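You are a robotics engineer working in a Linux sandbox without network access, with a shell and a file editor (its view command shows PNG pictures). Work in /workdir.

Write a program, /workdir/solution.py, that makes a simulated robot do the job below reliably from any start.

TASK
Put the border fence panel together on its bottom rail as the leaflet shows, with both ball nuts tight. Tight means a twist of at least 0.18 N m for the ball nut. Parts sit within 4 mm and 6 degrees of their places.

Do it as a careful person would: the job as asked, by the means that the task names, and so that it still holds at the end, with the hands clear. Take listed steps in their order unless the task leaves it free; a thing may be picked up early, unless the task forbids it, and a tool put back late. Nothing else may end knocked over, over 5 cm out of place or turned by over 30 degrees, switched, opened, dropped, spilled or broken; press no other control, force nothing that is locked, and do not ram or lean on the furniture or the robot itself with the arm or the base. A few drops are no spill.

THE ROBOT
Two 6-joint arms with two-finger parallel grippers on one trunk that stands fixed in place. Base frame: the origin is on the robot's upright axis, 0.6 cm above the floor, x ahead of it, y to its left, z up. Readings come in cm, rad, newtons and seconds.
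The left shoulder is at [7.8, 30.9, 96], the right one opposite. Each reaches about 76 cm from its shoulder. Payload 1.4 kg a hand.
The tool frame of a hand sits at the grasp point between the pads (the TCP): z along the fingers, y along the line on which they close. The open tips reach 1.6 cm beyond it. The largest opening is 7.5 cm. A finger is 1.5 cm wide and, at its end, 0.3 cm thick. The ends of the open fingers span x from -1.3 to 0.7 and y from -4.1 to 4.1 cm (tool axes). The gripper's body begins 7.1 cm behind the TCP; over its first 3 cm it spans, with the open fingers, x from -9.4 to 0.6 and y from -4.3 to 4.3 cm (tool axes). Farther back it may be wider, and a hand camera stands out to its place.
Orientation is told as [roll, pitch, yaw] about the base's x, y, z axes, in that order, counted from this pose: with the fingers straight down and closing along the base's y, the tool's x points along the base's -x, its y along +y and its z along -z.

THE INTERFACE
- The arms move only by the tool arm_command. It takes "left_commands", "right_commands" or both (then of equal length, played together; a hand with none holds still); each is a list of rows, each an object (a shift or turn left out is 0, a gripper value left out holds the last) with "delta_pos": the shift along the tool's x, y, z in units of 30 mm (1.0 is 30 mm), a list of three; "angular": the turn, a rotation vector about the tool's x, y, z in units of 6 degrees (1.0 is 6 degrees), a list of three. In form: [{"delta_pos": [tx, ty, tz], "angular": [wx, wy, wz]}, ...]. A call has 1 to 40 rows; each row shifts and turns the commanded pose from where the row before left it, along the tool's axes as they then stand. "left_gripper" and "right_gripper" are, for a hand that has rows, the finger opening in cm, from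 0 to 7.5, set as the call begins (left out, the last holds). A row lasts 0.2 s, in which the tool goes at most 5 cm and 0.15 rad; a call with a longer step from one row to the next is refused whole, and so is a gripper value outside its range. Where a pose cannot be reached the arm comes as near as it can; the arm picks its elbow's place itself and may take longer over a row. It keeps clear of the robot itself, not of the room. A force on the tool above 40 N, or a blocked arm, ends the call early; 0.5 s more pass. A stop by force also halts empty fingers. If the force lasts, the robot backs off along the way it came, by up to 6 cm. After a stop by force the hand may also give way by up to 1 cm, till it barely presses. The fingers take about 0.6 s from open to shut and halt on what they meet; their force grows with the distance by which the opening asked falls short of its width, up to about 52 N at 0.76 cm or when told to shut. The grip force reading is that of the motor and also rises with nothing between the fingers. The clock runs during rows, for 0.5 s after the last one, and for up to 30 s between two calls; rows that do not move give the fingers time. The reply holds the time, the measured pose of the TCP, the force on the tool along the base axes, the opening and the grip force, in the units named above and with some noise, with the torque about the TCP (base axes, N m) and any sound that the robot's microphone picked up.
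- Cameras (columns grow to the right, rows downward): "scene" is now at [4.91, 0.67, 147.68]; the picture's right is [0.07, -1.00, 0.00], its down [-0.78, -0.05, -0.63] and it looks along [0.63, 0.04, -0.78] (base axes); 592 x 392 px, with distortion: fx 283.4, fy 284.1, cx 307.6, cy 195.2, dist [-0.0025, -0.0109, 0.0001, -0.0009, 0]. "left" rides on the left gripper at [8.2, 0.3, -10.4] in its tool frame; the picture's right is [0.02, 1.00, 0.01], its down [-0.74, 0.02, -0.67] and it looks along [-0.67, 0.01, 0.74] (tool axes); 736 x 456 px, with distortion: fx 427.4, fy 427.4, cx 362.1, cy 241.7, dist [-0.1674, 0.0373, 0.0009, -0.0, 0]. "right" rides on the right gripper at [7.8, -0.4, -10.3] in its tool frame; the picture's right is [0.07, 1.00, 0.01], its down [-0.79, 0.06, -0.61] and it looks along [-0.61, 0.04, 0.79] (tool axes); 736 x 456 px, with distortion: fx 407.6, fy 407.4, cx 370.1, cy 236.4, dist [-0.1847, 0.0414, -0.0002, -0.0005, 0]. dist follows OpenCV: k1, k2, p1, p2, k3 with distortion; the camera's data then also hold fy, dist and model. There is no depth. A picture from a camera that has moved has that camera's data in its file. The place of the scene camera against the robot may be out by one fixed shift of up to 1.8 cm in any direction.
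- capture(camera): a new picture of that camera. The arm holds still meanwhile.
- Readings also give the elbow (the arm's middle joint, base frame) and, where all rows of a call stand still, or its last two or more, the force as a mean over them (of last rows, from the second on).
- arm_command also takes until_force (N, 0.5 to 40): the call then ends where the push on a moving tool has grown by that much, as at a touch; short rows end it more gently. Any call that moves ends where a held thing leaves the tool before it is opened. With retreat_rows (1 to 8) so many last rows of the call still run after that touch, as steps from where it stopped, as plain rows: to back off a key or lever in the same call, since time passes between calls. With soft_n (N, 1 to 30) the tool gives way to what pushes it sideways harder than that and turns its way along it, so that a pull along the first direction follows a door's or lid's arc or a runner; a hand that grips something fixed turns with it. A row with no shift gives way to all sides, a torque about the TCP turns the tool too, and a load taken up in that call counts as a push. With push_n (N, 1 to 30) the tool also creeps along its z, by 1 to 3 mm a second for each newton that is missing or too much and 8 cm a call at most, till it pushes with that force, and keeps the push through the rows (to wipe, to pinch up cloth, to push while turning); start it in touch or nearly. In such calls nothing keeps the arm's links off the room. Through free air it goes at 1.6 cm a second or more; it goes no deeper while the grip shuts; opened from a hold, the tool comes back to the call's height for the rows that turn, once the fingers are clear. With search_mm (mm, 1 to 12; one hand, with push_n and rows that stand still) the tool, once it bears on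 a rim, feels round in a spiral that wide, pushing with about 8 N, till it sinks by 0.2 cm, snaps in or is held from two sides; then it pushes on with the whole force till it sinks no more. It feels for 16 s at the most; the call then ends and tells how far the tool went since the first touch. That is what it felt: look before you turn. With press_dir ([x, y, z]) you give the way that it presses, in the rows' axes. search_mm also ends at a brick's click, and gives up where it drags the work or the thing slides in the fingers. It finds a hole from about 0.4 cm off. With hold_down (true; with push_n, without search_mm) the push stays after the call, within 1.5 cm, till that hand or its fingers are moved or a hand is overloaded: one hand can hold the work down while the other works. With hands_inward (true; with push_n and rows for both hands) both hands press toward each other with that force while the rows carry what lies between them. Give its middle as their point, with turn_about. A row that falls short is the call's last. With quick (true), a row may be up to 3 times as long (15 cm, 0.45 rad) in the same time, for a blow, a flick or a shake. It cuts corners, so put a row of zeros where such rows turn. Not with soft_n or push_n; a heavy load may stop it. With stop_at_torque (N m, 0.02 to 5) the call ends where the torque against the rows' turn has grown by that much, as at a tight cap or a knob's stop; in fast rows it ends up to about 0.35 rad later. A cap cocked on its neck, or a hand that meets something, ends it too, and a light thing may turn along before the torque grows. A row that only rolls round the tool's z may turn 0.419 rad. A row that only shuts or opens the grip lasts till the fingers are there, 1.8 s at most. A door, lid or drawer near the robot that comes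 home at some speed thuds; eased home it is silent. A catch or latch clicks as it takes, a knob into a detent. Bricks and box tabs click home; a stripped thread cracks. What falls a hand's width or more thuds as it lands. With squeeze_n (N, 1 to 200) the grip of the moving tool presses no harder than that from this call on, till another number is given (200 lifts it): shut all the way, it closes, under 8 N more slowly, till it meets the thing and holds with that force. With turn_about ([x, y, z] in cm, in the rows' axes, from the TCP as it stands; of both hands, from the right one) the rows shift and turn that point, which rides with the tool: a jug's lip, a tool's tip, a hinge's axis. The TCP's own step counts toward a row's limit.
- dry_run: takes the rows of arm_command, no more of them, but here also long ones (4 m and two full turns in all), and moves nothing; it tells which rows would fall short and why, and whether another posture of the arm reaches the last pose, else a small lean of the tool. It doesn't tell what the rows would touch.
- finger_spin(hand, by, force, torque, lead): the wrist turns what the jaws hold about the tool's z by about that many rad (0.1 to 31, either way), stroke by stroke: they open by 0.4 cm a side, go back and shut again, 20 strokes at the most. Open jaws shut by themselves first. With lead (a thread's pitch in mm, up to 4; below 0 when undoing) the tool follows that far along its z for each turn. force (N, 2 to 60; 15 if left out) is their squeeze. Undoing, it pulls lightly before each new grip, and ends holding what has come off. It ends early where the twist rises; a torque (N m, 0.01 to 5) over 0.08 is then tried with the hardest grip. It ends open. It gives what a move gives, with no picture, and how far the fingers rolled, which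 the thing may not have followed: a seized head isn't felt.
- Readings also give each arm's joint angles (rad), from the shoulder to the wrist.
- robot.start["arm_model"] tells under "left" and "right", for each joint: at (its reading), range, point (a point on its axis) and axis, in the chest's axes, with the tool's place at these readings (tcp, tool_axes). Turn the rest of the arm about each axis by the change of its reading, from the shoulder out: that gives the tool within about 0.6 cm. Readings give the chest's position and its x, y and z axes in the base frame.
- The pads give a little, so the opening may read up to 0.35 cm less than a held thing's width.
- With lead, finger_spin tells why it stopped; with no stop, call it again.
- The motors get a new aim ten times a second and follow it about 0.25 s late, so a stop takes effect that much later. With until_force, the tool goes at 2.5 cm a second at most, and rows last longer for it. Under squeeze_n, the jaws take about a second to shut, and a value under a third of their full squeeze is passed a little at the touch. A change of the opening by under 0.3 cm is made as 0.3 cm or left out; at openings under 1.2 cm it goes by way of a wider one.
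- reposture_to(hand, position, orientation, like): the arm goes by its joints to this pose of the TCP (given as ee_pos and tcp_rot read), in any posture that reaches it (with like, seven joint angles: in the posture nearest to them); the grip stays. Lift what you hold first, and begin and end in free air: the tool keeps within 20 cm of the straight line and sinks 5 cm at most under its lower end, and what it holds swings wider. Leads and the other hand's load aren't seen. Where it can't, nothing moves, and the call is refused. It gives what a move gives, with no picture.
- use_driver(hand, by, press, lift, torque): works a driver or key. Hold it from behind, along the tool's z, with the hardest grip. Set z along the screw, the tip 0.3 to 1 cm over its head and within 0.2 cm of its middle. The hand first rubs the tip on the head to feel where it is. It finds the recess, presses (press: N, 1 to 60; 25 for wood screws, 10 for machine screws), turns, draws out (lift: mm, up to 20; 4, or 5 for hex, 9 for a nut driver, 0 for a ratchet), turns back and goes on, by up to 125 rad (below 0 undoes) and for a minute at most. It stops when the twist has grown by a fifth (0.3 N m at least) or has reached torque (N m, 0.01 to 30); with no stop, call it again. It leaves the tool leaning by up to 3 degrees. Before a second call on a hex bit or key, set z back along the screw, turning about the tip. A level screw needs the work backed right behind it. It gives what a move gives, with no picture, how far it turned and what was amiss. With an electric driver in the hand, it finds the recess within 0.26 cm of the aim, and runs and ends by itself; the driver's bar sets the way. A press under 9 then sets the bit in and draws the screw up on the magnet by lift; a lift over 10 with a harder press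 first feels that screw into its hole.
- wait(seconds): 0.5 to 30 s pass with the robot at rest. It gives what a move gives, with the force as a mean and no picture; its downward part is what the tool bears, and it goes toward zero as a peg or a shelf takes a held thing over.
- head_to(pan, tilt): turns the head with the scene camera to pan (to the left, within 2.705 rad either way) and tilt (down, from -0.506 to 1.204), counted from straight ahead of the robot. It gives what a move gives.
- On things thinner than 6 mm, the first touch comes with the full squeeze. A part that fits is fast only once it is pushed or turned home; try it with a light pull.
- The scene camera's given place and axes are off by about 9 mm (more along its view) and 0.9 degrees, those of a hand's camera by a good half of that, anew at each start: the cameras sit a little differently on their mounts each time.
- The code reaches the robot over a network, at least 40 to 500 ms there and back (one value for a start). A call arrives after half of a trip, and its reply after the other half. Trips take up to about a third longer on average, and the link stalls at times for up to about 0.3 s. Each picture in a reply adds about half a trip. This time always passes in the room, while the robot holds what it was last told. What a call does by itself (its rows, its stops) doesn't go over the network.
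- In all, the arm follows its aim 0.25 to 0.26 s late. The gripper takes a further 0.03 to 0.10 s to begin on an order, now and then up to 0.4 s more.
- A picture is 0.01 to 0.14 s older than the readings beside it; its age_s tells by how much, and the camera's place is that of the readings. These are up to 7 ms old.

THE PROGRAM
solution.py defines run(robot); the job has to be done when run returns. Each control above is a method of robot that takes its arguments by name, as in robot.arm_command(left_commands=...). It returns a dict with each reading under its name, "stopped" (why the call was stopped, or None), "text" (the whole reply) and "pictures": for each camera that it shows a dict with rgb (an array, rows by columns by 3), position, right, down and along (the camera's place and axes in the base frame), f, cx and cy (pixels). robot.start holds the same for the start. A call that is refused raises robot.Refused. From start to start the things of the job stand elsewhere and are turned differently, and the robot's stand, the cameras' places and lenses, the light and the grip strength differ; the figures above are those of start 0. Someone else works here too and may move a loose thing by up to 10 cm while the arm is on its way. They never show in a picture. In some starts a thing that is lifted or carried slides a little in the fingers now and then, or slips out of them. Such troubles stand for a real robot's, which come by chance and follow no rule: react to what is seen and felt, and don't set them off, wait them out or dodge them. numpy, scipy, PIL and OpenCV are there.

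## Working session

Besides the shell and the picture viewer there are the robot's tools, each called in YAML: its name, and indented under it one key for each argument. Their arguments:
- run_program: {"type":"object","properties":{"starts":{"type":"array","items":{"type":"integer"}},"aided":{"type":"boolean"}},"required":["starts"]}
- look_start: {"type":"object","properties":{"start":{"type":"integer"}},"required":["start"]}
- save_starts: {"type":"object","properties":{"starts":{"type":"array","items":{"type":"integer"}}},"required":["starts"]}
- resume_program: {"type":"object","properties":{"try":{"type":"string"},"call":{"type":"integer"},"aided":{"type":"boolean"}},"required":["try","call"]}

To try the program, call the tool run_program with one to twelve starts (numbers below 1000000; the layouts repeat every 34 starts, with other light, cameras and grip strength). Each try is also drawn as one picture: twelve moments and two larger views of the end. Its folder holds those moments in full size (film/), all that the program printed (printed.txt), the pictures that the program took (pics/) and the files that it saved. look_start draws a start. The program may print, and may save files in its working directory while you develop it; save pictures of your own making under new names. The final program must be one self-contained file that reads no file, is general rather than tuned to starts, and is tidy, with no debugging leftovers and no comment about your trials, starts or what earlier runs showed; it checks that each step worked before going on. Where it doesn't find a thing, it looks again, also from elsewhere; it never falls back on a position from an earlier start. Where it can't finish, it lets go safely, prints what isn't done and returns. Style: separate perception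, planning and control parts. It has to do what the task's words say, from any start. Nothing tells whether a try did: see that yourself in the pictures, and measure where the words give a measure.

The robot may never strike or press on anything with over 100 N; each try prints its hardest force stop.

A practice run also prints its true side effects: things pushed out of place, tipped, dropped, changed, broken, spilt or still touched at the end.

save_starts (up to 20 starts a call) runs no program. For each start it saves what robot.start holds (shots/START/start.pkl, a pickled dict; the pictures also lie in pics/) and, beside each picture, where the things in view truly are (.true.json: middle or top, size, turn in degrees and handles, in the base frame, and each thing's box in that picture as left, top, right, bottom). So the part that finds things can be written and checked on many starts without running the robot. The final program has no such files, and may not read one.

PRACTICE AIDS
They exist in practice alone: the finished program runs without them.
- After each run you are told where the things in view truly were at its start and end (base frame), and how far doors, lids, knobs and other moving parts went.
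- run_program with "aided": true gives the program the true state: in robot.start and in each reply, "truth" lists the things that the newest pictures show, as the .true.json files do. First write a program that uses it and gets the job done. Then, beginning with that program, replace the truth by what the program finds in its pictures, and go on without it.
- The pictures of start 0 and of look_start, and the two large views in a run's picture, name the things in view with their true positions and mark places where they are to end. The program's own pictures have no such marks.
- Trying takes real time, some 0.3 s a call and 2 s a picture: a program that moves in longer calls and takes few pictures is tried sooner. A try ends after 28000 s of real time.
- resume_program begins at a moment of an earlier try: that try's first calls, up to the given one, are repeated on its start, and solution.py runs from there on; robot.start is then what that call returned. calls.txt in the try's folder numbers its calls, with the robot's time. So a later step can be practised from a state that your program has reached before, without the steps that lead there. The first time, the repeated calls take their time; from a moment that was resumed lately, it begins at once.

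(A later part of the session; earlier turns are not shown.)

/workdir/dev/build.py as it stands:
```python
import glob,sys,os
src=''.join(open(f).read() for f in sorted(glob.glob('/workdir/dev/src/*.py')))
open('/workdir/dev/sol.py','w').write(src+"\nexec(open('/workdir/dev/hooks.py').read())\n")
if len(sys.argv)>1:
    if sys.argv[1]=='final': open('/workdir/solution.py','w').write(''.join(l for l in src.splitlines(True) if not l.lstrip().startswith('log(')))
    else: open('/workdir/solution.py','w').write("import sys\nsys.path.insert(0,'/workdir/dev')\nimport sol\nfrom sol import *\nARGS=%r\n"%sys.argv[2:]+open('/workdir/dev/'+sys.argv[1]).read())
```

```bash
cd /workdir/dev; cat src/80_job.py; cat src/70_skills.py
```

```text
# =============================================================================
# Control: the job
# =============================================================================

MOST_STEPS = 130
TROUBLES = (Setback, ArithmeticError, LookupError, ValueError)


class Job:
    def __init__(self, robot):
        self.robot, self.world = robot, World()
        self.part, self.bound_for, self.tries_in_grip = None, (), 0
        self.setbacks, self.idle_steps, self.may_skip = 0, 0, False

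    def start_afresh(self):
        """Forgets all but what the arms were last told."""
        start, former, self.world = self.robot.start, self.world.arms, World()
        for name in SIDES:
            arm = self.world.arms[name] = Arm(self.world, name, start, start["pictures"][name])
            arm.command = former.get(name, arm).command
        self.driver = Driver(self.robot, self.world)
        self.eyes = Eyes(self.robot, self.world, self.driver)
        self.hands = Hands(self.world, self.driver, self.eyes)
        self.driver.call("wait", seconds=0.5)

    def get_bearings(self):
        """Draws the arms in and aside, and finds the fixtures, turning the head if it must."""
        for arm in self.world.arms.values():
            drawn_in = np.r_[arm.joints[0], PARKED[1:]]
            self.driver.follow(arm, np.r_[np.linspace(arm.joints, drawn_in, 8), np.linspace(drawn_in, parked(arm), 14)])
        self.driver.call("wait", seconds=0.5)
        pan, tilt = self.robot.start["head pan, tilt"]
        for aside in (0.3, -0.3, 0):
            scene = self.eyes.overview()
            if not self.world.missing(*FIXTURES):
                return scene
            self.driver.call("head_to", pan=pan + aside, tilt=tilt)
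            self.world.head = None
        raise Setback("the bottom rail, the boards and the leaflet are not all to be seen")

    def calibrate(self, arm):
        """Learns the errors of an arm and its camera from views of the rail and of its own fingers."""
        world = self.world
        self.hands.park(world.other(arm))
        self.eyes.glance(arm, arm)
        for distances in ((28, 38), (20, 30), (18, 28)):
            last = unit(arm.camera.pose[:3, 3] - world.rail.centre)
            views = views_of_part(world, arm, world.rail, distances, lambda way: (way @ last < 0.88) & (way[:, 2] > 0.55))
            if self.hands.go_to_any(arm, views):
                self.eyes.glance(arm, world.rail, arm)

    def search(self, scene, most_views):
        """Looks round with the hands, and in between with the head, till the kit is complete."""
        world = self.world
        search, vain_views = Search(world, scene, world.clue), 0
        for _ in range(most_views):
            if not world.missing(*LOOSE_KINDS):
                break
            vain_views += not world.unsure
            if vain_views % 5 == 2 or len(world.of_kind(*BARS)) < 6 and vain_views < 2:
                self.overlook()
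                vain_views += 1
            arm, views = search.next_views()
            if self.hands.go_to_any(arm, views):
                self.eyes.look(arm)
                search.note_view(arm)
            else:
                self.hands.park(world.other(arm))
        world.clue = None

    def overlook(self):
        for arm in self.world.arms.values():
            self.hands.park(arm)
        return self.eyes.overview()

    def has_rail_moved(self):
        before = self.world.rail.centre
        self.overlook()
        return norm(self.world.rail.centre - before) > 0.5

    def prepare(self):
        self.start_afresh()
        scene = self.get_bearings()
        for arm in self.world.arms.values():
            self.calibrate(arm)
        if self.has_rail_moved():
            raise Setback("the bottom rail was moved while the arms took their bearings from it")
        self.attempt(functools.partial(self.search, scene, 25))
        return True

    def recover(self):
        """After a setback: lets an empty hand open, and takes the hands up from the work.
        If a hand has missed the bottom rail, either that or the hand is not where it was thought to be."""
        part = self.world.load
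        if part and self.hands.has_load(part.parent):
            self.driver.glide(part.parent, shift(z=2) @ part.parent.pose)
        elif part:
            self.world.lose(part)
            self.driver.grip(part.parent, part.kind.width + 1.5)
            self.hands.withdraw(part.parent, part.kind)
        arm, self.eyes.puzzled_arm = self.eyes.puzzled_arm, None
        if arm and not self.has_rail_moved():
            arm.foot.loosen(FOOT_SPREAD)
            self.calibrate(arm)

    def take_stock(self):
        """Looks for what has been moved or lost, and notes what has been found in its seat."""
        world = self.world
        self.eyes.overview()
        if world.clue is not None:
            self.search(self.overlook(), 12)
        for part, seat in itertools.product(world.parts, open_seats(world)):
            if part.is_loose and part.kind is seat.kind and part.certainty == SURE and seat.misfit(part) < 0.8:
                part.seat = seat
                part.ride_on(world.rail)

    def look_again(self):
        """With no move in sight: searches for what is missing, and gives what is wanted next a new look and a new chance."""
        world = self.world
        self.search(self.overlook(), 15)
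        for part in world.of_kind(*(seat.kind for seat in ready_steps(world)[0])):
            if part.is_loose and part in world.parts:
                part.setbacks = min(part.setbacks, MOST_SETBACKS / 2)
                self.hands.inspect(part, world.nearest_arm(part.centre), anew=True)

    def carry_out(self, move):
        log('MOVE' + ' SHOVE' * move.is_shove, move.part.kind.name, move.arm.name, move.part.centre, 'cost %.1f' % move.cost, 'hold', move.hold[:3, 3], 'tilt %.0f' % (np.arccos(-move.hold[2, 2]) / DEG), 'open %.1f' % move.opening, move.target.seat.x if move.target.seat else move.target.pose[:3, 3])
        self.part, self.bound_for = move.part, move.seats
        self.tries_in_grip = (self.tries_in_grip + 1) * move.part.is_held
        move.part.setbacks += 0.25 * (not move.target.seat)
        if move.part.is_held:
            self.hands.put(move)
        elif move.is_shove:
            self.hands.shove(move)
        else:
            self.hands.pick(move)

    def move_for_load(self):
        """A small part that will not go on is put down, to be taken in a new grip."""
        world, part = self.world, self.world.load
        needs_new_grip = part.kind in SMALL_KINDS and self.tries_in_grip >= 2
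        seats = [seat for seat in self.bound_for if is_ready(world, seat) and part.setbacks < MOST_SETBACKS]
        return needs_new_grip and MovePlanner(world, part).plan([]) or seat_or_put_aside(world, seats, part)

    def step(self):
        """Does what is due next. Tells whether anything is left that can be done."""
        world, self.part = self.world, None
        if world.load:
            move = self.move_for_load()
        else:
            self.take_stock()
            self.part = next(iter(slack_nuts(world)), None)
            if self.part and self.part.setbacks < MOST_SETBACKS:
                self.hands.tighten(self.part)
                return True
            if not open_seats(world):
                return not self.passes_inspection()
            self.may_skip |= self.idle_steps > 1
            move = next_move(world, self.may_skip)
        self.idle_steps = 0 if move else self.idle_steps + 1
        if move:
            self.carry_out(move)
        elif not world.load:
            self.look_again()
        return self.idle_steps < 4

    def passes_inspection(self):
        """Looks at the finished panel with both hands. Tells whether every part is still in its seat."""
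        for arm in self.world.arms.values():
            self.hands.park(self.world.other(arm))
            if self.hands.go_to_any(arm, views_of_part(self.world, arm, self.world.of_kind(TOP_RAIL)[0], (26, 40))):
                self.eyes.look(arm)
        return not open_seats(self.world)

    def attempt(self, action):
        """Gives what the action gives, or None after a setback, from which it recovers."""
        try:
            return action()
        except TROUBLES as setback:
            print(f"Setback: {setback}.")
            log('SETBACK', setback if isinstance(setback, Setback) else __import__('traceback').format_exc())
            self.setbacks += 1
            if self.part:
                self.part.setbacks += 1
            with contextlib.suppress(*TROUBLES):
                self.recover()
        return None

    def work(self):
        if any(self.attempt(self.prepare) for _ in range(3)):
            for _ in range(MOST_STEPS):
                if self.attempt(self.step) is False:
                    break

    def stand_clear(self):
        """Puts down what is still held, and takes the arms away."""
        if self.world.load:
            self.attempt(functools.partial(self.hands.give_up_load, self.world.load.parent))
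        for arm in 2 * list(self.world.arms.values()):
            self.attempt(functools.partial(self.hands.park, arm))

    def report(self):
        undone = [f"the {seat.kind.name} at {seat.x:+.0f} cm is not in place" for seat in open_seats(self.world)]
        undone += [f"the ball nut at {nut.seat.x:+.0f} cm is not tight" for nut in slack_nuts(self.world)]
        print(f"Not done: {'; '.join(undone)}." if undone else "The panel is together and both ball nuts are tight.")


def run(robot):
    job = Job(robot)
    try:
        job.work()
    finally:
        job.stand_clear()
        job.report()


# =============================================================================
# Control: skills
# =============================================================================

PARKED = np.array([0.9, -0.45, 0.15, 1.1, 0, 0])
ROUGH = (0.25, 0.25, 0.3, 0.03, 0.03, 0.03)
GRASPING = (0.13, 0.13, 0.13, 0.02, 0.02, 0.03)
MATING = (0.1, 0.1, 0.35, 0.02, 0.02, 0.035)
PLACING = (0.07, 0.07, 0.12, 0.03, 0.03, 0.025)
SLIP = (0.12, 0.01, 0.12, 0.004, 0.03, 0.004)
SETTLING = (0.1, 0.1, 0.2, 0.02, 0.02, 0.03)
NUDGE = (0.15, 0.15, 0.003, 0.0003, 0.0003, 0.01)
FULL_SQUEEZE, NUT_SQUEEZE = 200, 40
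FIRM_TWIST = 0.25
SAME_WAY = np.cos(18 * DEG)


def parked(arm):
    return PARKED * (SIDES[arm.name], 1, 1, 1, 1, 1)


def first_in_reach(arm, tools, room=0.05):
    """The index of the first of these poses that leaves the joints this room, or else of that which leaves most."""
    return arm.joint_room(arm.solve(tools)).clip(max=room).argmax()


class Hands:
    """What the two arms can do with a part."""

    def __init__(self, world, driver, eyes):
        self.world, self.driver, self.eyes = world, driver, eyes

    def park(self, arm):
        if np.abs(parked(arm) - arm.joints).max() > 0.05:
            self.driver.travel(arm, parked(arm))

    def go(self, arm, joints, opening=None):
        """Travels to the joint angles, sending the other arm away if that is in the way."""
        other = self.world.other(arm)
        if np.isfinite(joints).all():
            (centres, radii), (others, sizes) = arm.spheres(joints, arm.opening), other.spheres(other.joints, other.opening)
            if (cdist(centres, others) - radii[:, None] - sizes).min() < 9:
                self.park(other)
        try:
            self.driver.travel(arm, joints, opening)
        except Setback:
            self.park(other)
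            self.driver.travel(arm, joints, opening)

    def go_to_any(self, arm, views):
        """Takes the hand, wide open unless it holds something, to the first of the view points that it can get to."""
        for joints in views[:3]:
            with contextlib.suppress(Setback):
                self.driver.travel(arm, joints, None if arm.load else FULL_OPENING)
                return True
        return False

    def inspect(self, part, arm, anew=False):
        """Looks at a part, from new view points if asked or if need be. Tells whether it is where it is thought to be."""
        for looker in (None, arm, self.world.other(arm))[anew:]:
            if not looker or self.go_to_any(looker, views_of_part(self.world, looker, part, (18, 34))):
                if self.eyes.look(looker or arm, part)[part]:
                    return True
            if part not in self.world.parts:
                return False
        self.world.lose(part)
        return False

    def has_load(self, arm):
        width = arm.load.kind.width * self.world.size
        return 0.6 * width < arm.opening < 1.45 * width

    def check_grip(self, arm):
        if not self.has_load(arm):
            raise Setback(f"the {arm.load.kind.name} is not in the fingers")
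        if arm.opening < arm.load.clamped_at - 0.12:
            self.world.clamp(arm, arm.load)

    def is_known(self, part, arm):
        """Whether earlier views and the things round a part tell well enough where it is from the hand."""
        return part in self.world.parts and np.trace(self.world.doubt(part, arm, part.centre)) < 0.25 ** 2

    def look_at(self, arm, part, *bases):
        """Tells whether a part is seen, or None if it is out of view. A small part must not have turned over."""
        axis = part.pose[:3, Z]
        seen = self.eyes.look(arm, *bases, part)[part]
        if part.kind in SMALL_KINDS and part.pose[:3, Z] @ axis < SAME_WAY:
            raise Setback(f"the {part.kind.name} points another way")
        return seen

    def reach_for(self, arm, part, hold, opening):
        """Brings the open fingers round a part."""
        driver = self.driver
        for _ in range(3):
            expected = part.centre
            self.go(arm, arm.solve(standoff(part.kind, part.pose @ hold)), opening)
            seen = self.look_at(arm, part)
            if not (seen or seen is None and self.is_known(part, arm)):
                if part in self.world.parts:
                    self.inspect(part, arm)
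                raise Setback(f"the {part.kind.name} is not to be seen where it was")
            if norm(part.centre - expected) < 0.8:
                break
        grasp = part.pose @ hold
        driver.settle(arm, standoff(part.kind, grasp), arm.pose[:3, 3], ROUGH, 3)
        driver.glide(arm, grasp)
        if driver.settle(arm, grasp, apply(arm.pose, (0, 0, 1)), GRASPING, 4) > 5:
            driver.glide(arm, standoff(part.kind, grasp))
            part.upset(0.5)
            raise Setback(f"the fingers do not get round the {part.kind.name}")

    def pick(self, move):
        arm, part, driver = move.arm, move.part, self.driver
        self.reach_for(arm, part, move.hold, move.opening)
        source = Station(part.pose, lift_of(part.kind))
        driver.grip(arm, 0, squeeze_n=FULL_SQUEEZE)
        driver.relax(arm)
        self.world.seize(arm, part)
        self.check_grip(arm)
        if not self.lift(arm, source.rise):
            self.let_go(arm, source, move.opening)
            raise Setback(f"the {part.kind.name} does not come up")
        self.check_grip(arm)
        part.loosen(SLIP, arm.pose)
        if not self.recognise_load(arm):
            driver.glide(arm, source.pose @ move.hold, 0.25, free=False, until_force=14)
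            self.let_go(arm, source, move.opening)
            self.inspect(part, arm, anew=True)
            raise Setback(f"the {part.kind.name} does not sit in the fingers as it should")

    def recognise_load(self, arm):
        """Tells whether the load is seen in the fingers. In doubt, the other hand has the last word."""
        part, axis, helper = arm.load, arm.load.pose[:3, Z], self.world.other(arm)
        seen = self.eyes.look(arm, part)[part]
        is_doubtful = seen is False or part.pose[:3, Z] @ axis < SAME_WAY
        if is_doubtful and self.go_to_any(helper, views_of_part(self.world, helper, part, (18, 40))):
            return self.eyes.look(helper, part)[part] or seen
        return seen is not False

    def lift(self, arm, rise):
        """Raises the load, by stages if it comes out of a hole in which it may jam. Tells whether it came."""
        start, heights = arm.pose, [rise]
        if arm.load.kind in BARS:
            rises = rise + np.array([2.4, 1.2, 0])
            heights = [1.8, rises[first_in_reach(arm, shift(z=rises) @ start)]]
        for height in heights:
            self.driver.glide(arm, shift(z=height) @ start, free=height >= rise)
            if arm.pose[2, 3] - start[2, 3] < 0.85 * height - 1.1:
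                self.driver.glide(arm, start, free=False)
                return False
        return True

    def shove(self, move):
        """Slides a part along the bench, with the fingertips behind it."""
        arm, part, driver = move.arm, move.part, self.driver
        run = np.r_[(move.target.pose - part.pose)[:2, 3], 0]
        self.reach_for(arm, part, move.hold, move.opening)
        if norm(part.point() + run - move.target.pose[:3, 3]) > 1:
            raise Setback(f"the {part.kind.name} has been moved")
        end = shift(*run) @ part.pose @ move.hold
        reaches = np.arange(-norm(run), 2 * RAKE_GAP + 0.3, 0.35)
        tools = shift(*np.outer(unit(run), np.r_[reaches[0], reaches]) - 0.3 * UP[:, None]) @ end
        driver.press(arm, tools, apply(arm.pose, (0, 0, FINGERTIP)), -1.5 * UP)
        part.local = inverse(part.parent.pose) @ shift(*run) @ part.pose
        part.upset(0.8)
        driver.glide(arm, end)
        driver.glide(arm, standoff(part.kind, end))
        if not self.inspect(part, arm):
            raise Setback(f"the {part.kind.name} did not come along")

    def aim(self, mates, axes, height):
        """The tool pose that holds the carried part, with these axes against the rail, so high above where it mates."""
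        part = mates[0].part
        place = pose((self.world.rail.pose @ axes)[:3, :3])
        points, targets = np.array([mate.point for mate in mates]), np.array([mate.there for mate in mates])
        if len(mates) > 1:
            run = targets[-1] - targets[0]
            place = turn(Z, wrap(np.arctan2(run[1], run[0]) - heading(place), np.pi)) @ place
        place[:3, 3] = targets.mean(axis=0) + height * UP - apply(place, points.mean(axis=0) * self.world.size)
        return place @ inverse(part.local)

    def watch(self, watcher, bases):
        """Looks at the load and at what it goes onto. Tells whether the load may be where it is thought to be."""
        seen = self.look_at(watcher, self.world.load, *bases)
        if not set(bases) <= set(self.world.parts):
            raise Setback("a fitted part has left its place")
        return seen is not False

    def confirm(self, arm, mates, limit):
        """Looks at the mates, with the other hand too if need be, till their gaps are well known."""
        bases = [mate.base for mate in mates]
        helper, watcher, is_seen = self.world.other(arm), arm, self.watch(arm, bases)
        if self.world.has_close_view(helper, mates[0].here + 0.5 * UP, [arm.load]):
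            watcher, is_seen = helper, self.watch(helper, bases)
        for _ in range(1 + len(mates)):
            worst = max(mates, key=lambda mate: mate.doubt)
            if is_seen and worst.doubt < limit or not self.go_to_any(helper, views_of_mate(self.world, helper, worst)):
                break
            watcher, is_seen = helper, self.watch(helper, bases)
        return watcher, bases

    def engage(self, arm, mates, axes):
        """Lowers the load till its mates have entered each other.
        A bar that is pressed deep into its hole swings in the fingers, and so seems to stand a little beside it."""
        driver, part = self.driver, arm.load
        span = max(abs(mate.point[0]) for mate in mates)
        tolerances = np.minimum(MATING, (1, 1, 1, 1, 1, 0.12 / (span + 1)))
        is_watched, (entry, play) = part.kind not in BARS, (0.1, 0.45) if part.kind is NUT else (0.4, 0.9)

        def middle():
            return np.mean([mate.here for mate in mates], axis=0)

        def is_in():
            self.check_grip(arm)
            if is_watched:
                part.loosen(SLIP, arm.pose)
                self.watch(watcher, bases)
            gaps = np.array([mate.here - mate.there for mate in mates])
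            log('   depth', *gaps, (arm.command - arm.joints - driver.trails[arm].lead(arm.joints, 0)) * 1e3)
            depth = -gaps[:, Z].max()
            return depth > entry and norm(gaps[:, :2]).max() < play + np.clip(depth - 1, 0, 0.6) * (part.kind in BARS)

        for attempt in range(4):
            if attempt or is_watched or mates[0].doubt > 0.13:
                driver.glide(arm, self.aim(mates, axes, 0.9))
                watcher, bases = self.confirm(arm, mates, 0.1 / (1 + attempt))
                log('doubt', mates[0].doubt, rel_truth(part))
            if attempt and part.kind in (PLAIN, TWISTED) and norm((middle() - mates[0].there)[:2]) > 1.5:
                raise Setback(f"the {part.kind.name} has missed its shoe")
            if part.kind is POST:
                diagonal = self.world.rail.pose[:3, :2] @ (np.sign(mates[0].base_point[0]), -(-1) ** attempt) / 2 ** 0.5
                tools = corner_first(self.aim(mates, axes, 0), mates[0].there, diagonal)
                driver.glide(arm, tools[0])
                driver.settle(arm, tools[0], middle(), tolerances, 5)
                driver.press(arm, tools, middle(), np.outer(np.arange(len(tools)) > 6, 1.5 * diagonal)
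                             - np.outer(np.arange(len(tools)) > 2, 2 * UP))
            else:
                driver.settle(arm, self.aim(mates, axes, 0.6), middle(), tolerances, 5)
                driver.glide(arm, self.aim(mates, axes, -0.7), 0.3, free=False)
            if is_in():
                return
            tool = self.aim(mates, axes, -0.4)
            driver.press(arm, spiral(tool, middle(), 0.35, 0.3 / (span + 6)), middle(), -2.5 * UP)
            if is_in():
                return
            part.loosen(SLIP, arm.pose)
            self.world.rail.loosen(NUDGE)
        raise Setback(f"the {part.kind.name} does not go in")

    def let_go(self, arm, station, opening):
        part = arm.load
        self.driver.relax(arm)
        part.seat = station.seat
        part.ride_on(self.world.rail if part.seat else self.world.table)
        self.driver.grip(arm, max(opening, arm.opening + 1.0))
        if part.kind is SHOE or not part.seat:
            part.come_to_rest(station.pose)
        part.loosen(SETTLING)
        if part.seat:
            self.world.rail.loosen(NUDGE)
        self.withdraw(arm, part.kind)

    def withdraw(self, arm, kind):
        """Takes the open fingers off a part by the usual way or, where the joints do not allow that, straight up or back."""
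        usual = standoff(kind, arm.pose)
        ways = np.array([usual, shift(z=3.5) @ arm.pose, arm.pose @ shift(z=-3.5), between(arm.pose, usual, 0.5)])
        self.driver.glide(arm, ways[first_in_reach(arm, ways, -0.005)], 1.0)

    def bring(self, arm, tool):
        self.go(arm, arm.solve(tool))
        self.check_grip(arm)
        arm.load.loosen(SLIP, arm.pose)

    def set_down(self, arm, station):
        driver, part = self.driver, arm.load

        def tool(height):
            return shift(z=height) @ station.pose @ inverse(part.local)

        self.bring(arm, tool(station.rise))
        self.look_at(arm, part)
        driver.glide(arm, tool(0.6))
        driver.settle(arm, tool(0.5), part.centre, (0.4, 0.4, 0.25, 0.02, 0.02, 0.08), 4)
        driver.press(arm, tool(np.linspace(0.4, -0.1, 5)), part.centre, -0.5 * UP)

    def give_up_load(self, arm):
        """Puts the load aside or, if there is no room for that, lowers it onto whatever is below."""
        move = MovePlanner(self.world, arm.load).plan([])
        if move:
            self.set_down(arm, move.target)
        else:
            way = arm.solve(shift(z=-np.arange(0, arm.load.centre[Z] - self.world.bench, 0.5)) @ arm.pose)
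            self.driver.follow(arm, way[np.logical_and.accumulate(arm.joint_room(way) > -0.02)], free=False, until_force=8)
        self.let_go(arm, Station(arm.load.pose, 0), 0)

    def hover_over_hole(self, arm, mates, axes):
        """Holds a shoe just over its hole."""
        for _ in range(3):
            self.driver.glide(arm, self.aim(mates, axes, 0.8))
            self.confirm(arm, mates, 0.08)
            if self.driver.settle(arm, self.aim(mates, axes, 0.15), mates[0].here, PLACING) < 2.5:
                return
            arm.load.upset(0.5)
            arm.upset(0.5)
        raise Setback("the picket shoe does not come over its hole")

    def fit(self, arm, station):
        """Takes the load to its seat."""
        driver, part, seat = self.driver, arm.load, station.seat
        stages = stages_of(self.world, part, seat, station.pose)
        axes = inverse(self.world.rail.pose) @ station.pose
        heights = (4.0, 3.3) * (part.kind in BARS) + (2.5, 2.1, 1.7, 1.3)
        approaches = np.array([self.aim(stages[0], axes, height) for height in heights])
        self.bring(arm, approaches[first_in_reach(arm, approaches)])
        part.haunts.append(station.pose)
        if seat.kind in BARS:
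            self.confirm(arm, stages[0], 0.1)
        if seat.kind is SHOE:
            self.hover_over_hole(arm, stages[0], axes)
            return
        for mates in stages:
            self.engage(arm, mates, axes)
        if seat.kind is NUT:
            self.park(self.world.other(arm))
            driver.press(arm, swung(arm.pose, part.point(), UP, FIRST_TURNS), part.point(), -2 * UP)
        else:
            depth = self.world.on_rail(seat.x, seat.z)[2, 3] - mates[0].there[2]
            driver.glide(arm, self.aim(mates, axes, depth - 0.3), 0.4, free=False)

    def put(self, move):
        arm, part, seat = move.arm, move.part, move.target.seat
        if seat:
            self.fit(arm, move.target)
        else:
            self.set_down(arm, move.target)
        self.check_grip(arm)
        self.let_go(arm, move.target, move.opening)
        if not self.inspect(part, arm):
            raise Setback(f"the {part.kind.name} is not where it was put")
        log('PUT', part.kind.name, seat and (seat.x, round(seat.misfit(part), 2)), rel_truth(part))
        if seat and seat.misfit(part) > 1 and self.inspect(part, self.world.other(arm), anew=True) and seat.misfit(part) > 1:
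            part.seat = None
            raise Setback(f"the {part.kind.name} does not sit right")

    def turn_nut(self, nut, stroke, sense, rows):
        """Makes one stroke, clockwise for a sense of 1, and feels after so many rows whether the nut stands firm.
        Gives the twist (N m) that it met at the end."""
        driver, arm, turned = self.driver, stroke.arm, 0
        way = arm.solve(shift(*nut.point(z=BALL_HEIGHT)) @ stroke.tools[::sense])
        way = way[arm.joint_room(way) > 0]
        if len(way) < 3 or not driver.follow(arm, way[norm(way - arm.joints).argmin()::-1]):
            raise Setback("the hand cannot swing round the ball nut")
        driver.grip(arm, 0, squeeze_n=NUT_SQUEEZE)
        for piece in np.array_split(way, len(way) // rows + 1):
            is_holding = arm.opening > 0.8 * NUT.width * nut.size and driver.follow(arm, piece, free=False)
            if not is_holding or sense * arm.moment[Z] > FIRM_TWIST + 0.1:
                break
            turned += STROKE_STEP * len(piece)
        strained = arm.moment[Z]
        driver.grip(arm, STROKE_OPENING)
        nut.correct([0, 0, -sense * THREAD_LEAD * turned, 0, 0, 0])
        nut.loosen([0.05, 0.05, 0.05, 0.01, 0.01, 0])
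        log('   stroke %.2f' % turned, strained, arm.moment[Z], 'h %.2f' % nut.seat.height_of(nut), rel_truth(nut))
        return sense * (strained - arm.moment[Z])

    def tighten(self, nut):
        """Runs a nut down its stud till it stands firm twice, with a twist well over the one asked for."""
        stroke, twists, firm = plan_stroke(self.world, nut), [], 0
        if not stroke:
            raise Setback("no hand can turn the ball nut")
        arm, heights = stroke.arm, [nut.seat.height_of(nut)]
        per_round = int(20 / (STROKE_STEP * len(stroke.tools))) + 1
        self.park(self.world.other(arm))
        self.reach_for(arm, nut, inverse(nut.pose) @ shift(*nut.point(z=BALL_HEIGHT)) @ stroke.entry, STROKE_OPENING)
        while firm < 2 and (len(heights) <= per_round or heights[-1] < heights[-1 - per_round] - 0.1):
            rows = 3 if firm or heights[-1] < 0.1 else 7 if heights[-1] < 0.35 else MOST_ROWS
            twists.append(self.turn_nut(nut, stroke, 1, rows))
            firm = sum(twist > FIRM_TWIST for twist in twists[-3:])
            self.eyes.glance(arm, self.world.rail, *self.world.of_kind(TOP_RAIL), nut)
            heights.append(nut.seat.height_of(nut))
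        nut.is_tight = firm == 2 and heights[-1] < 0.3
        if firm == 2 and not nut.is_tight:
            for _ in heights:
                self.turn_nut(nut, stroke, -1, MOST_ROWS)
            nut.seat = None
        self.leave_nut(arm, nut, stroke)
        if not nut.is_tight:
            self.inspect(nut, arm)
            raise Setback("the ball nut does not come tight")

    def leave_nut(self, arm, nut, stroke):
        ball = shift(*nut.point(z=BALL_HEIGHT))
        way = arm.solve(ball @ stroke.tools)
        first, last = (np.nanargmin(norm(way - joints)) for joints in (arm.joints, arm.solve(ball @ stroke.entry)))
        self.driver.follow(arm, way[np.linspace(first, last, abs(first - last) + 1).astype(int)])
        self.withdraw(arm, NUT)
```

```bash
cd /workdir/dev; cat h5.py; python3 build.py; (OMP_NUM_THREADS=1 timeout 560 python3 h5.py 0 0 1 2 3 4 5 6 7 8 9 10 > ../tmp/h5a.txt 2>&1 &) ; OMP_NUM_THREADS=1 timeout 560 python3 h5.py 0 11 12 13 14 15 16 17 18 19 20 21 > ../tmp/h5b.txt 2>&1; cut -c1-250 ../tmp/h5a.txt ../tmp/h5b.txt
```

```text
# offline run of the whole plan: h5.py moved(0/1) starts..
from sol import *
import sys
mv=int(sys.argv[1])
for st in map(int,sys.argv[2:]):
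    w=world_of(st);rnd=np.random.default_rng(st+100*mv);t0=time.time()
    for a in w.arms.values(): a.joints=a.command=parked(a)
    for k in range(200*bool(mv)):
        an=rnd.uniform(0,6.28);T=shift(*rnd.uniform(4,10)*np.r_[np.cos(an),np.sin(an)])@w.rail.pose@turn(Z,rnd.uniform(-.2,.2))
        sp=apply(T,np.r_[ring(0,2,6.5,x=14),ring(0,2,6.5,x=-14),np.outer(np.linspace(-15,15,9),(1,0,0))])
        if w.inside_boards(sp).max()<0 and min(norm((sp-p.centre)[:,:2]).min() for p in w.parts if p.is_loose)>3: w.rail.local=inverse(w.table.pose)@T;break
    while len(w.of_kind(NUT))<2:
        c=np.r_[rnd.uniform(25,75),rnd.uniform(-65,20),0];c[2]=w.support(c)
        if w.inside_bench(c)>2 and abs(w.inside_boards(c))>1.8 and norm(c[:2]-(6,-30))<66 and Room(w,None,(),False).gaps((c+3*UP)[None],0,1)[0]>2.95 and min(norm((c-p.centre)[:2]) for p in w.parts)>5 and apply(inverse(w.rail.pose),c)[1]<18:
            Part(w,NUT,shift(*c)@turn(Z,rnd.uniform(0,6.28))@NUT.resting(NUT.leans[0],w.size),w.table).certainty=SURE
    out=[];skip=False
    for k in range(50):
        if not open_seats(w): break
        m=next_move(w,False) or next_move(w,False)
        if not m:
            kind=ready_steps(w)[0][0].kind;m=next_move(w,True)
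            if not skip or not m: out.append('%s %s%s'%('SKIP' if m else 'NONE',kind.name,[p.centre[:2].round() for p in w.of_kind(kind) if not p.seat]));skip=True
            if not m: break
        p=m.part;p.setbacks+=.25*(not m.target.seat)
        if not m.target.seat or m.cost>3: out.append('%s%s %s %.1f %s->%s'%('DRAG '*m.is_shove,p.kind.name.split()[-1],m.arm.name[0],m.cost,p.centre[:2].astype(int),'seat' if m.target.seat else m.target.pose[:2,3].astype(int)))
        p.seat=m.target.seat;p.local=inverse(p.parent.pose)@(w.on_rail(p.seat.x,p.seat.z) if p.seat else m.target.pose)
    print(st,w.rail.centre[:2].astype(int),'%.0fs'%(time.time()-t0),' | '.join(o for o in out if not(o.startswith('nut') and float(o.split()[2])<5))[:600],flush=True)
0 [ 50 -12] 13s shoe l 3.1 [46 30]->[33  0]
1 [42  3] 31s post l 1.0 [37 39]->[19 59] | shoe l 4.2 [41 39]->seat | finial r 4.3 [53  0]->seat
2 [ 48 -15] 14s shoe r 3.6 [ 72 -11]->seat
3 [48  3] 20s post l 1.5 [41 41]->[33 28] | rail r 3.0 [ 49 -19]->[34  4] | NONE bud finial[]
4 [40  8] 10s 
5 [39 -3] 9s 
6 [46  0] 18s shoe l 4.4 [54 34]->[31  8]
7 [46 -5] 14s 
8 [46 10] 16s 
9 [41  3] 19s shoe l 3.1 [39 28]->seat
10 [47  2] 17s 
11 [53  0] 119s SKIP picket shoe[array([78., 32.])] | post l 1.0 [48 33]->[38 55] | DRAG shoe l 21.8 [77 32]->[71 38] | shoe l 4.5 [71 38]->[38 -3]
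12 [ 46 -10] 12s finial r 1.1 [ 47 -29]->[ 43 -42]
13 [39 -2] 24s shoe l 2.6 [46 20]->[26 58] | shoe l 4.9 [21 38]->[21 59]
14 [54  6] 21s shoe l 4.8 [46 46]->[36 19] | rail r 4.5 [ 50 -17]->[39 11]
15 [45  3] 14s finial r 2.7 [ 51 -14]->[ 42 -45]
16 [37 -2] 16s 
17 [40 29] 25s post l 1.0 [30 61]->[16 77] | shoe l 4.5 [35 59]->seat
18 [ 46 -10] 12s 
19 [48 18] 49s shoe l 4.6 [47 55]->seat | finial r 4.1 [ 74 -21]->[36 14]
20 [48 10] 10s shoe l 3.4 [26 36]->[33  3]
21 [ 43 -14] 30s post l 1.0 [47 20]->[41 47] | shoe l 4.9 [52 21]->seat | post l 1.4 [41 47]->[41 20]
```

```bash
cd /workdir/dev; grep -E "MOVE|SETBACK|PUT|PANEL|!!" ../runs/052_start62/log.txt | grep -n -i nut | cut -c1-170 | head -40; cat sh3.py; awk 'length>125 && !/^ *log\(/ {print FILENAME": "FNR": "length}' src/*.py
```

```text
14:[199 416] MOVE SHOVE ball nut right [69.07 -4.46 75.16] cost 8.4 hold [-1.65  2.22 -0.56] tilt 67 open 1.3 [66.57  5.26 74.77]
49:[562 1008] MOVE ball nut right [ 70.56 -32.58  76.  ] cost 1.5 hold [0.29 0.15 2.52] tilt 126 open 4.9 [35.64 -0.67 74.63]
50:[575 1036] MOVE ball nut right [ 70.39 -32.61  79.27] cost 1.1 hold [0.07 0.06 2.39] tilt 125 open 4.3 [34.68 -0.7  74.63]
51:[585 1061] PUT ball nut None no truth
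52:[586 1061] MOVE ball nut left [36.05  1.04 75.14] cost 0.3 hold [0.34 0.2  2.8 ] tilt 83 open 4.9 -14.0
53:[599 1087] MOVE ball nut left [36.05  1.11 78.6 ] cost 0.1 hold [0.37 0.2  2.83] tilt 83 open 4.3 -14.0
54:[613 1113] PUT ball nut (-14.0, np.float64(0.58)) true [-14.05  -0.07  20.98] yaw -19 tilt 0 | believed [-14.12  -0.03  20.98] yaw -37.4 lean 0.7
55:[760 1408] MOVE ball nut left [64.7   4.82 75.07] cost 11.1 hold [-0.22 -0.44  2.64] tilt 59 open 4.2 [39.76 -2.98 74.63]
56:[775 1436] MOVE ball nut left [64.89  4.42 78.85] cost 2.5 hold [-0.29 -0.38  2.97] tilt 60 open 4.3 [39.61  4.12 74.63]
57:[778 1451] SETBACK the ball nut points another way
58:[779 1455] MOVE ball nut left [39.61  1.99 79.95] cost 1.8 hold [-0.28 -0.42  2.54] tilt 109 open 4.3 [36.23  5.61 76.62]
59:[782 1466] SETBACK the ball nut points another way
60:[783 1470] MOVE ball nut left [34.17  6.96 79.36] cost 1.0 hold [-0.27 -0.16  3.17] tilt 31 open 4.3 [27.   46.   73.52]
61:[794 1490] PUT ball nut None no truth
62:[795 1490] MOVE ball nut left [26.68 45.4  75.1 ] cost 2.9 hold [ 0.13 -0.31  2.96] tilt 58 open 4.9 [ 43.16 -10.81  74.63]
63:[806 1514] MOVE ball nut left [26.33 44.86 78.42] cost 2.3 hold [ 0.13 -0.29  2.88] tilt 58 open 4.3 [43.64 -2.4  74.63]
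64:[818 1538] PUT ball nut None no truth
65:[819 1538] MOVE ball nut right [41.52 -1.51 75.09] cost 0.9 hold [ 0.1  -0.35  2.91] tilt 66 open 4.9 14.0
67:[834 1569] SETBACK the ball nut is not in the fingers
68:[849 1616] MOVE ball nut right [42.59 -2.1  75.02] cost 0.1 hold [-0.32  0.    2.99] tilt 53 open 4.9 14.0
69:[861 1631] MOVE ball nut right [42.34 -2.34 78.26] cost 0.0 hold [-0.24 -0.01  2.76] tilt 54 open 4.3 14.0
70:[881 1672] SETBACK the ball nut points another way
71:[882 1675] MOVE ball nut right [ 57.84 -11.88  97.36] cost 1.4 hold [-0.51  0.15  2.54] tilt 86 open 4.3 14.0
72:[885 1679] SETBACK the ball nut points another way
73:[886 1684] MOVE ball nut right [ 57.94 -11.89  98.26] cost 1.0 hold [-0.3  -0.02  2.75] tilt 52 open 4.3 [41.   -4.   73.52]
74:[890 1696] SETBACK the ball nut points another way
75:[891 1700] MOVE ball nut right [41.15 -4.55 80.39] cost 1.0 hold [-0.06  0.04  2.81] tilt 34 open 4.3 [35.   23.   74.45]
76:[903 1717] PUT ball nut None no truth
77:[904 1717] MOVE ball nut right [35.03 22.79 76.63] cost 0.5 hold [-0.26 -0.13  3.02] tilt 46 open 4.9 14.0
78:[914 1733] MOVE ball nut right [35.11 22.67 79.92] cost 0.0 hold [-0.18 -0.08  3.03] tilt 48 open 4.3 14.0
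79:[924 1760] SETBACK the ball nut points another way
80:[925 1763] MOVE ball nut right [ 58.24 -12.25  98.05] cost 2.0 hold [-0.15 -0.38  2.78] tilt 95 open 4.3 [42.4  -6.43 74.56]
81:[928 1772] SETBACK the ball nut points another way
82:[929 1776] MOVE ball nut right [40.92 -4.86 80.38] cost 1.0 hold [-0.21 -0.11  3.02] tilt 51 open 4.3 [ 51.   -55.    73.53]
83:[940 1794] PUT ball nut None no truth
84:[941 1794] MOVE ball nut right [ 51.25 -54.96  75.9 ] cost 0.2 hold [-0.16 -0.2   3.05] tilt 40 open 4.9 14.0
85:[954 1808] MOVE ball nut right [ 51.06 -54.81  79.22] cost 0.0 hold [0.05 0.02 3.05] tilt 40 open 4.3 14.0
86:[970 1841] PUT ball nut (14.0, np.float64(0.67)) no truth
import sys,cv2,numpy as np,glob
# sh3.py run cols width call..   (pics of a final-build run)
d='/workdir/runs/'+sys.argv[1]+'/pics';cols=int(sys.argv[2]);w=int(sys.argv[3]);ims=[]
for i in sys.argv[4:]:
    f=glob.glob(f'{d}/{int(i):03d}_*.png')
    im=cv2.resize(cv2.imread(f[0]),(w,int(w*456/736)),interpolation=cv2.INTER_AREA if w<736 else cv2.INTER_CUBIC);cv2.putText(im,f[0].split('/')[-1][:-4],(3,14),0,.5,(0,255,255),1);ims.append(im)
while len(ims)%cols: ims.append(ims[0]*0)
cv2.imwrite('/workdir/tmp/a.png',np.vstack([np.hstack(ims[i:i+cols]) for i in range(0,len(ims),cols)]))
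src/10_model.py: 469: 128
src/52_moves.py: 365: 126
```

```bash
cd /workdir/dev; ls ../runs/052_start62/pics | grep png | awk -F_ '$1>=855 && $1<=972' | tr '\n' ' '; ./R 052_start62 858 892 | cut -c1-200 | head -70
```

```text
855_scene.png 862_left.png 863_scene.png 868_right.png 881_scene.png 883_scene.png 886_right.png 889_right.png 893_right.png 896_right.png 905_right.png 909_right.png 912_left.png 916_left.png 918_left.png 922_right.png 923_left.png 926_left.png 930_right.png 935_right.png 939_right.png 948_right.png 949_scene.png 952_right.png 959_right.png 963_right.png 966_left.png 969_left.png [861 1631] pic 184 right d0.13/0.11 bo:0.92/11 nu:0.95/2 ba:0.99/10 !tw:0.67/5 po:0.85/0 pl:0.70/4 !sh:0.71/32 sh:0.82/16
[861 1631] MOVE ball nut right [42.34 -2.34 78.26] cost 0.0 hold [-0.24 -0.01  2.76] tilt 54 open 4.3 14.0
[865 1639] pic 185 right d0.20/0.16 !bo:0.75/7 po:0.68/5 nu:0.85/0 !pu:0.81/35 tw:0.90/1 tw:0.86/2 pl:0.95/2
[868 1649] doubt 0.02942738902606521 no truth
[868 1649] pic 186 left d0.06/0.15 !bo:0.85/10 po:0.85/0 nu:0.94/3 pu:0.89/13 tw:0.96/1 tw:0.96/1 pl:0.89/1
[870 1651]    settle 2 0.97 [ 0.1  -0.28 -0.57] -> [-0.08  0.05  0.1 ] F [2.6 0.4 1.3]
[872 1653]    depth [ 0.28 -0.06 -0.02] [ 2.96 18.95 15.67 -8.51  6.72 -4.15]
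[872 1653] pic 187 left d0.05/0.05 !bo:0.80/18 po:0.83/15 nu:0.79/1 pu:0.87/35 tw:0.89/5 tw:0.97/1 pl:0.92/2
[874 1660]    depth [ 0.14 -0.28 -0.08] [  5.73  33.1    9.95  30.93 -18.13   5.29]
[874 1660] pic 188 left d0.02/0.05 !bo:0.82/8 po:0.84/1 nu:0.81/1 pu:0.85/10 tw:0.95/0 tw:0.96/0 pl:0.91/2
[877 1664] pic 189 right d0.22/0.28 !bo:0.80/7 po:0.81/4 nu:0.86/1 pu:0.83/12 tw:0.83/9 tw:0.83/2 pl:0.90/0
[878 1664] pic 190 left d0.12/0.09 !bo:0.83/11 po:0.82/1 nu:0.89/1 pu:0.85/10 tw:0.97/0 tw:0.95/1 pl:0.85/1
[881 1672] SETBACK the ball nut points another way
[881 1672] pic 191 left d0.14/0.14 !bo:0.83/6 po:0.94/9 nu:0.82/4 pu:0.90/25 tw:0.85/15 tw:0.88/10 po:1.00/1 pl:0.96/4 nu:0.96/20 pl:0.94/3
[882 1675] MOVE ball nut right [ 57.84 -11.88  97.36] cost 1.4 hold [-0.51  0.15  2.54] tilt 86 open 4.3 14.0
[885 1679] SETBACK the ball nut points another way
[885 1679] pic 192 right d0.15/0.14 !bo:0.59/41 po:0.53/3 nu:0.76/3 pu:0.77/15 !tw:0.61/8 !tw:0.51/4 pl:1.00/0 nu:0.82/1 pl:0.82/9
[886 1684] MOVE ball nut right [ 57.94 -11.89  98.26] cost 1.0 hold [-0.3  -0.02  2.75] tilt 52 open 4.3 [41.   -4.   73.52]
[890 1696] SETBACK the ball nut points another way
[890 1696] pic 193 right d0.15/0.14 bo:0.90/9 nu:0.67/2 pu:0.93/8 po:0.82/7 tw:0.79/0 tw:0.93/4 !sh:0.66/1 po:0.87/1 pl:0.98/1 sh:0.74/9 pl:0.84/10
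[891 1700] MOVE ball nut right [41.15 -4.55 80.39] cost 1.0 hold [-0.06  0.04  2.81] tilt 34 open 4.3 [35.   23.   74.45]
```

```bash
cd /workdir/dev; cat sh2.py; python3 sh2.py 3 640 052_start62:184o 052_start62:185o 052_start62:186o 052_start62:188o 052_start62:189o 052_start62:191o 052_start62:192o 052_start62:193o 052_start62:194o
```

```text
# sh2.py cols width run:idx ... (raw pictures; idx+o for overlay)
import sys,cv2,glob,numpy as np
from sol import *
cols,wd=int(sys.argv[1]),int(sys.argv[2]);ims=[]
for a in sys.argv[3:]:
    r,i=a.split(':');o=i.endswith('o');i=int(i.strip('o'))
    if o: im=cv2.imread(glob.glob('/workdir/runs/%s/p%03d_*'%(r,i))[0])
    else: im=cv2.imdecode(undump('/workdir/runs/%s/raw/%03d.pkl'%(r,i))['png'],1)[...,::-1]
    im=cv2.resize(np.ascontiguousarray(im),(wd,wd*456//736),interpolation=cv2.INTER_AREA);im=(255*(im/255)**.75).astype(np.uint8);cv2.putText(im,a,(3,14),0,.45,(0,255,255),1);ims.append(im)
while len(ims)%cols: ims.append(ims[0]*0)
cv2.imwrite('/workdir/tmp/a.png',np.vstack([np.hstack(ims[i:i+cols]) for i in range(0,len(ims),cols)]))
```

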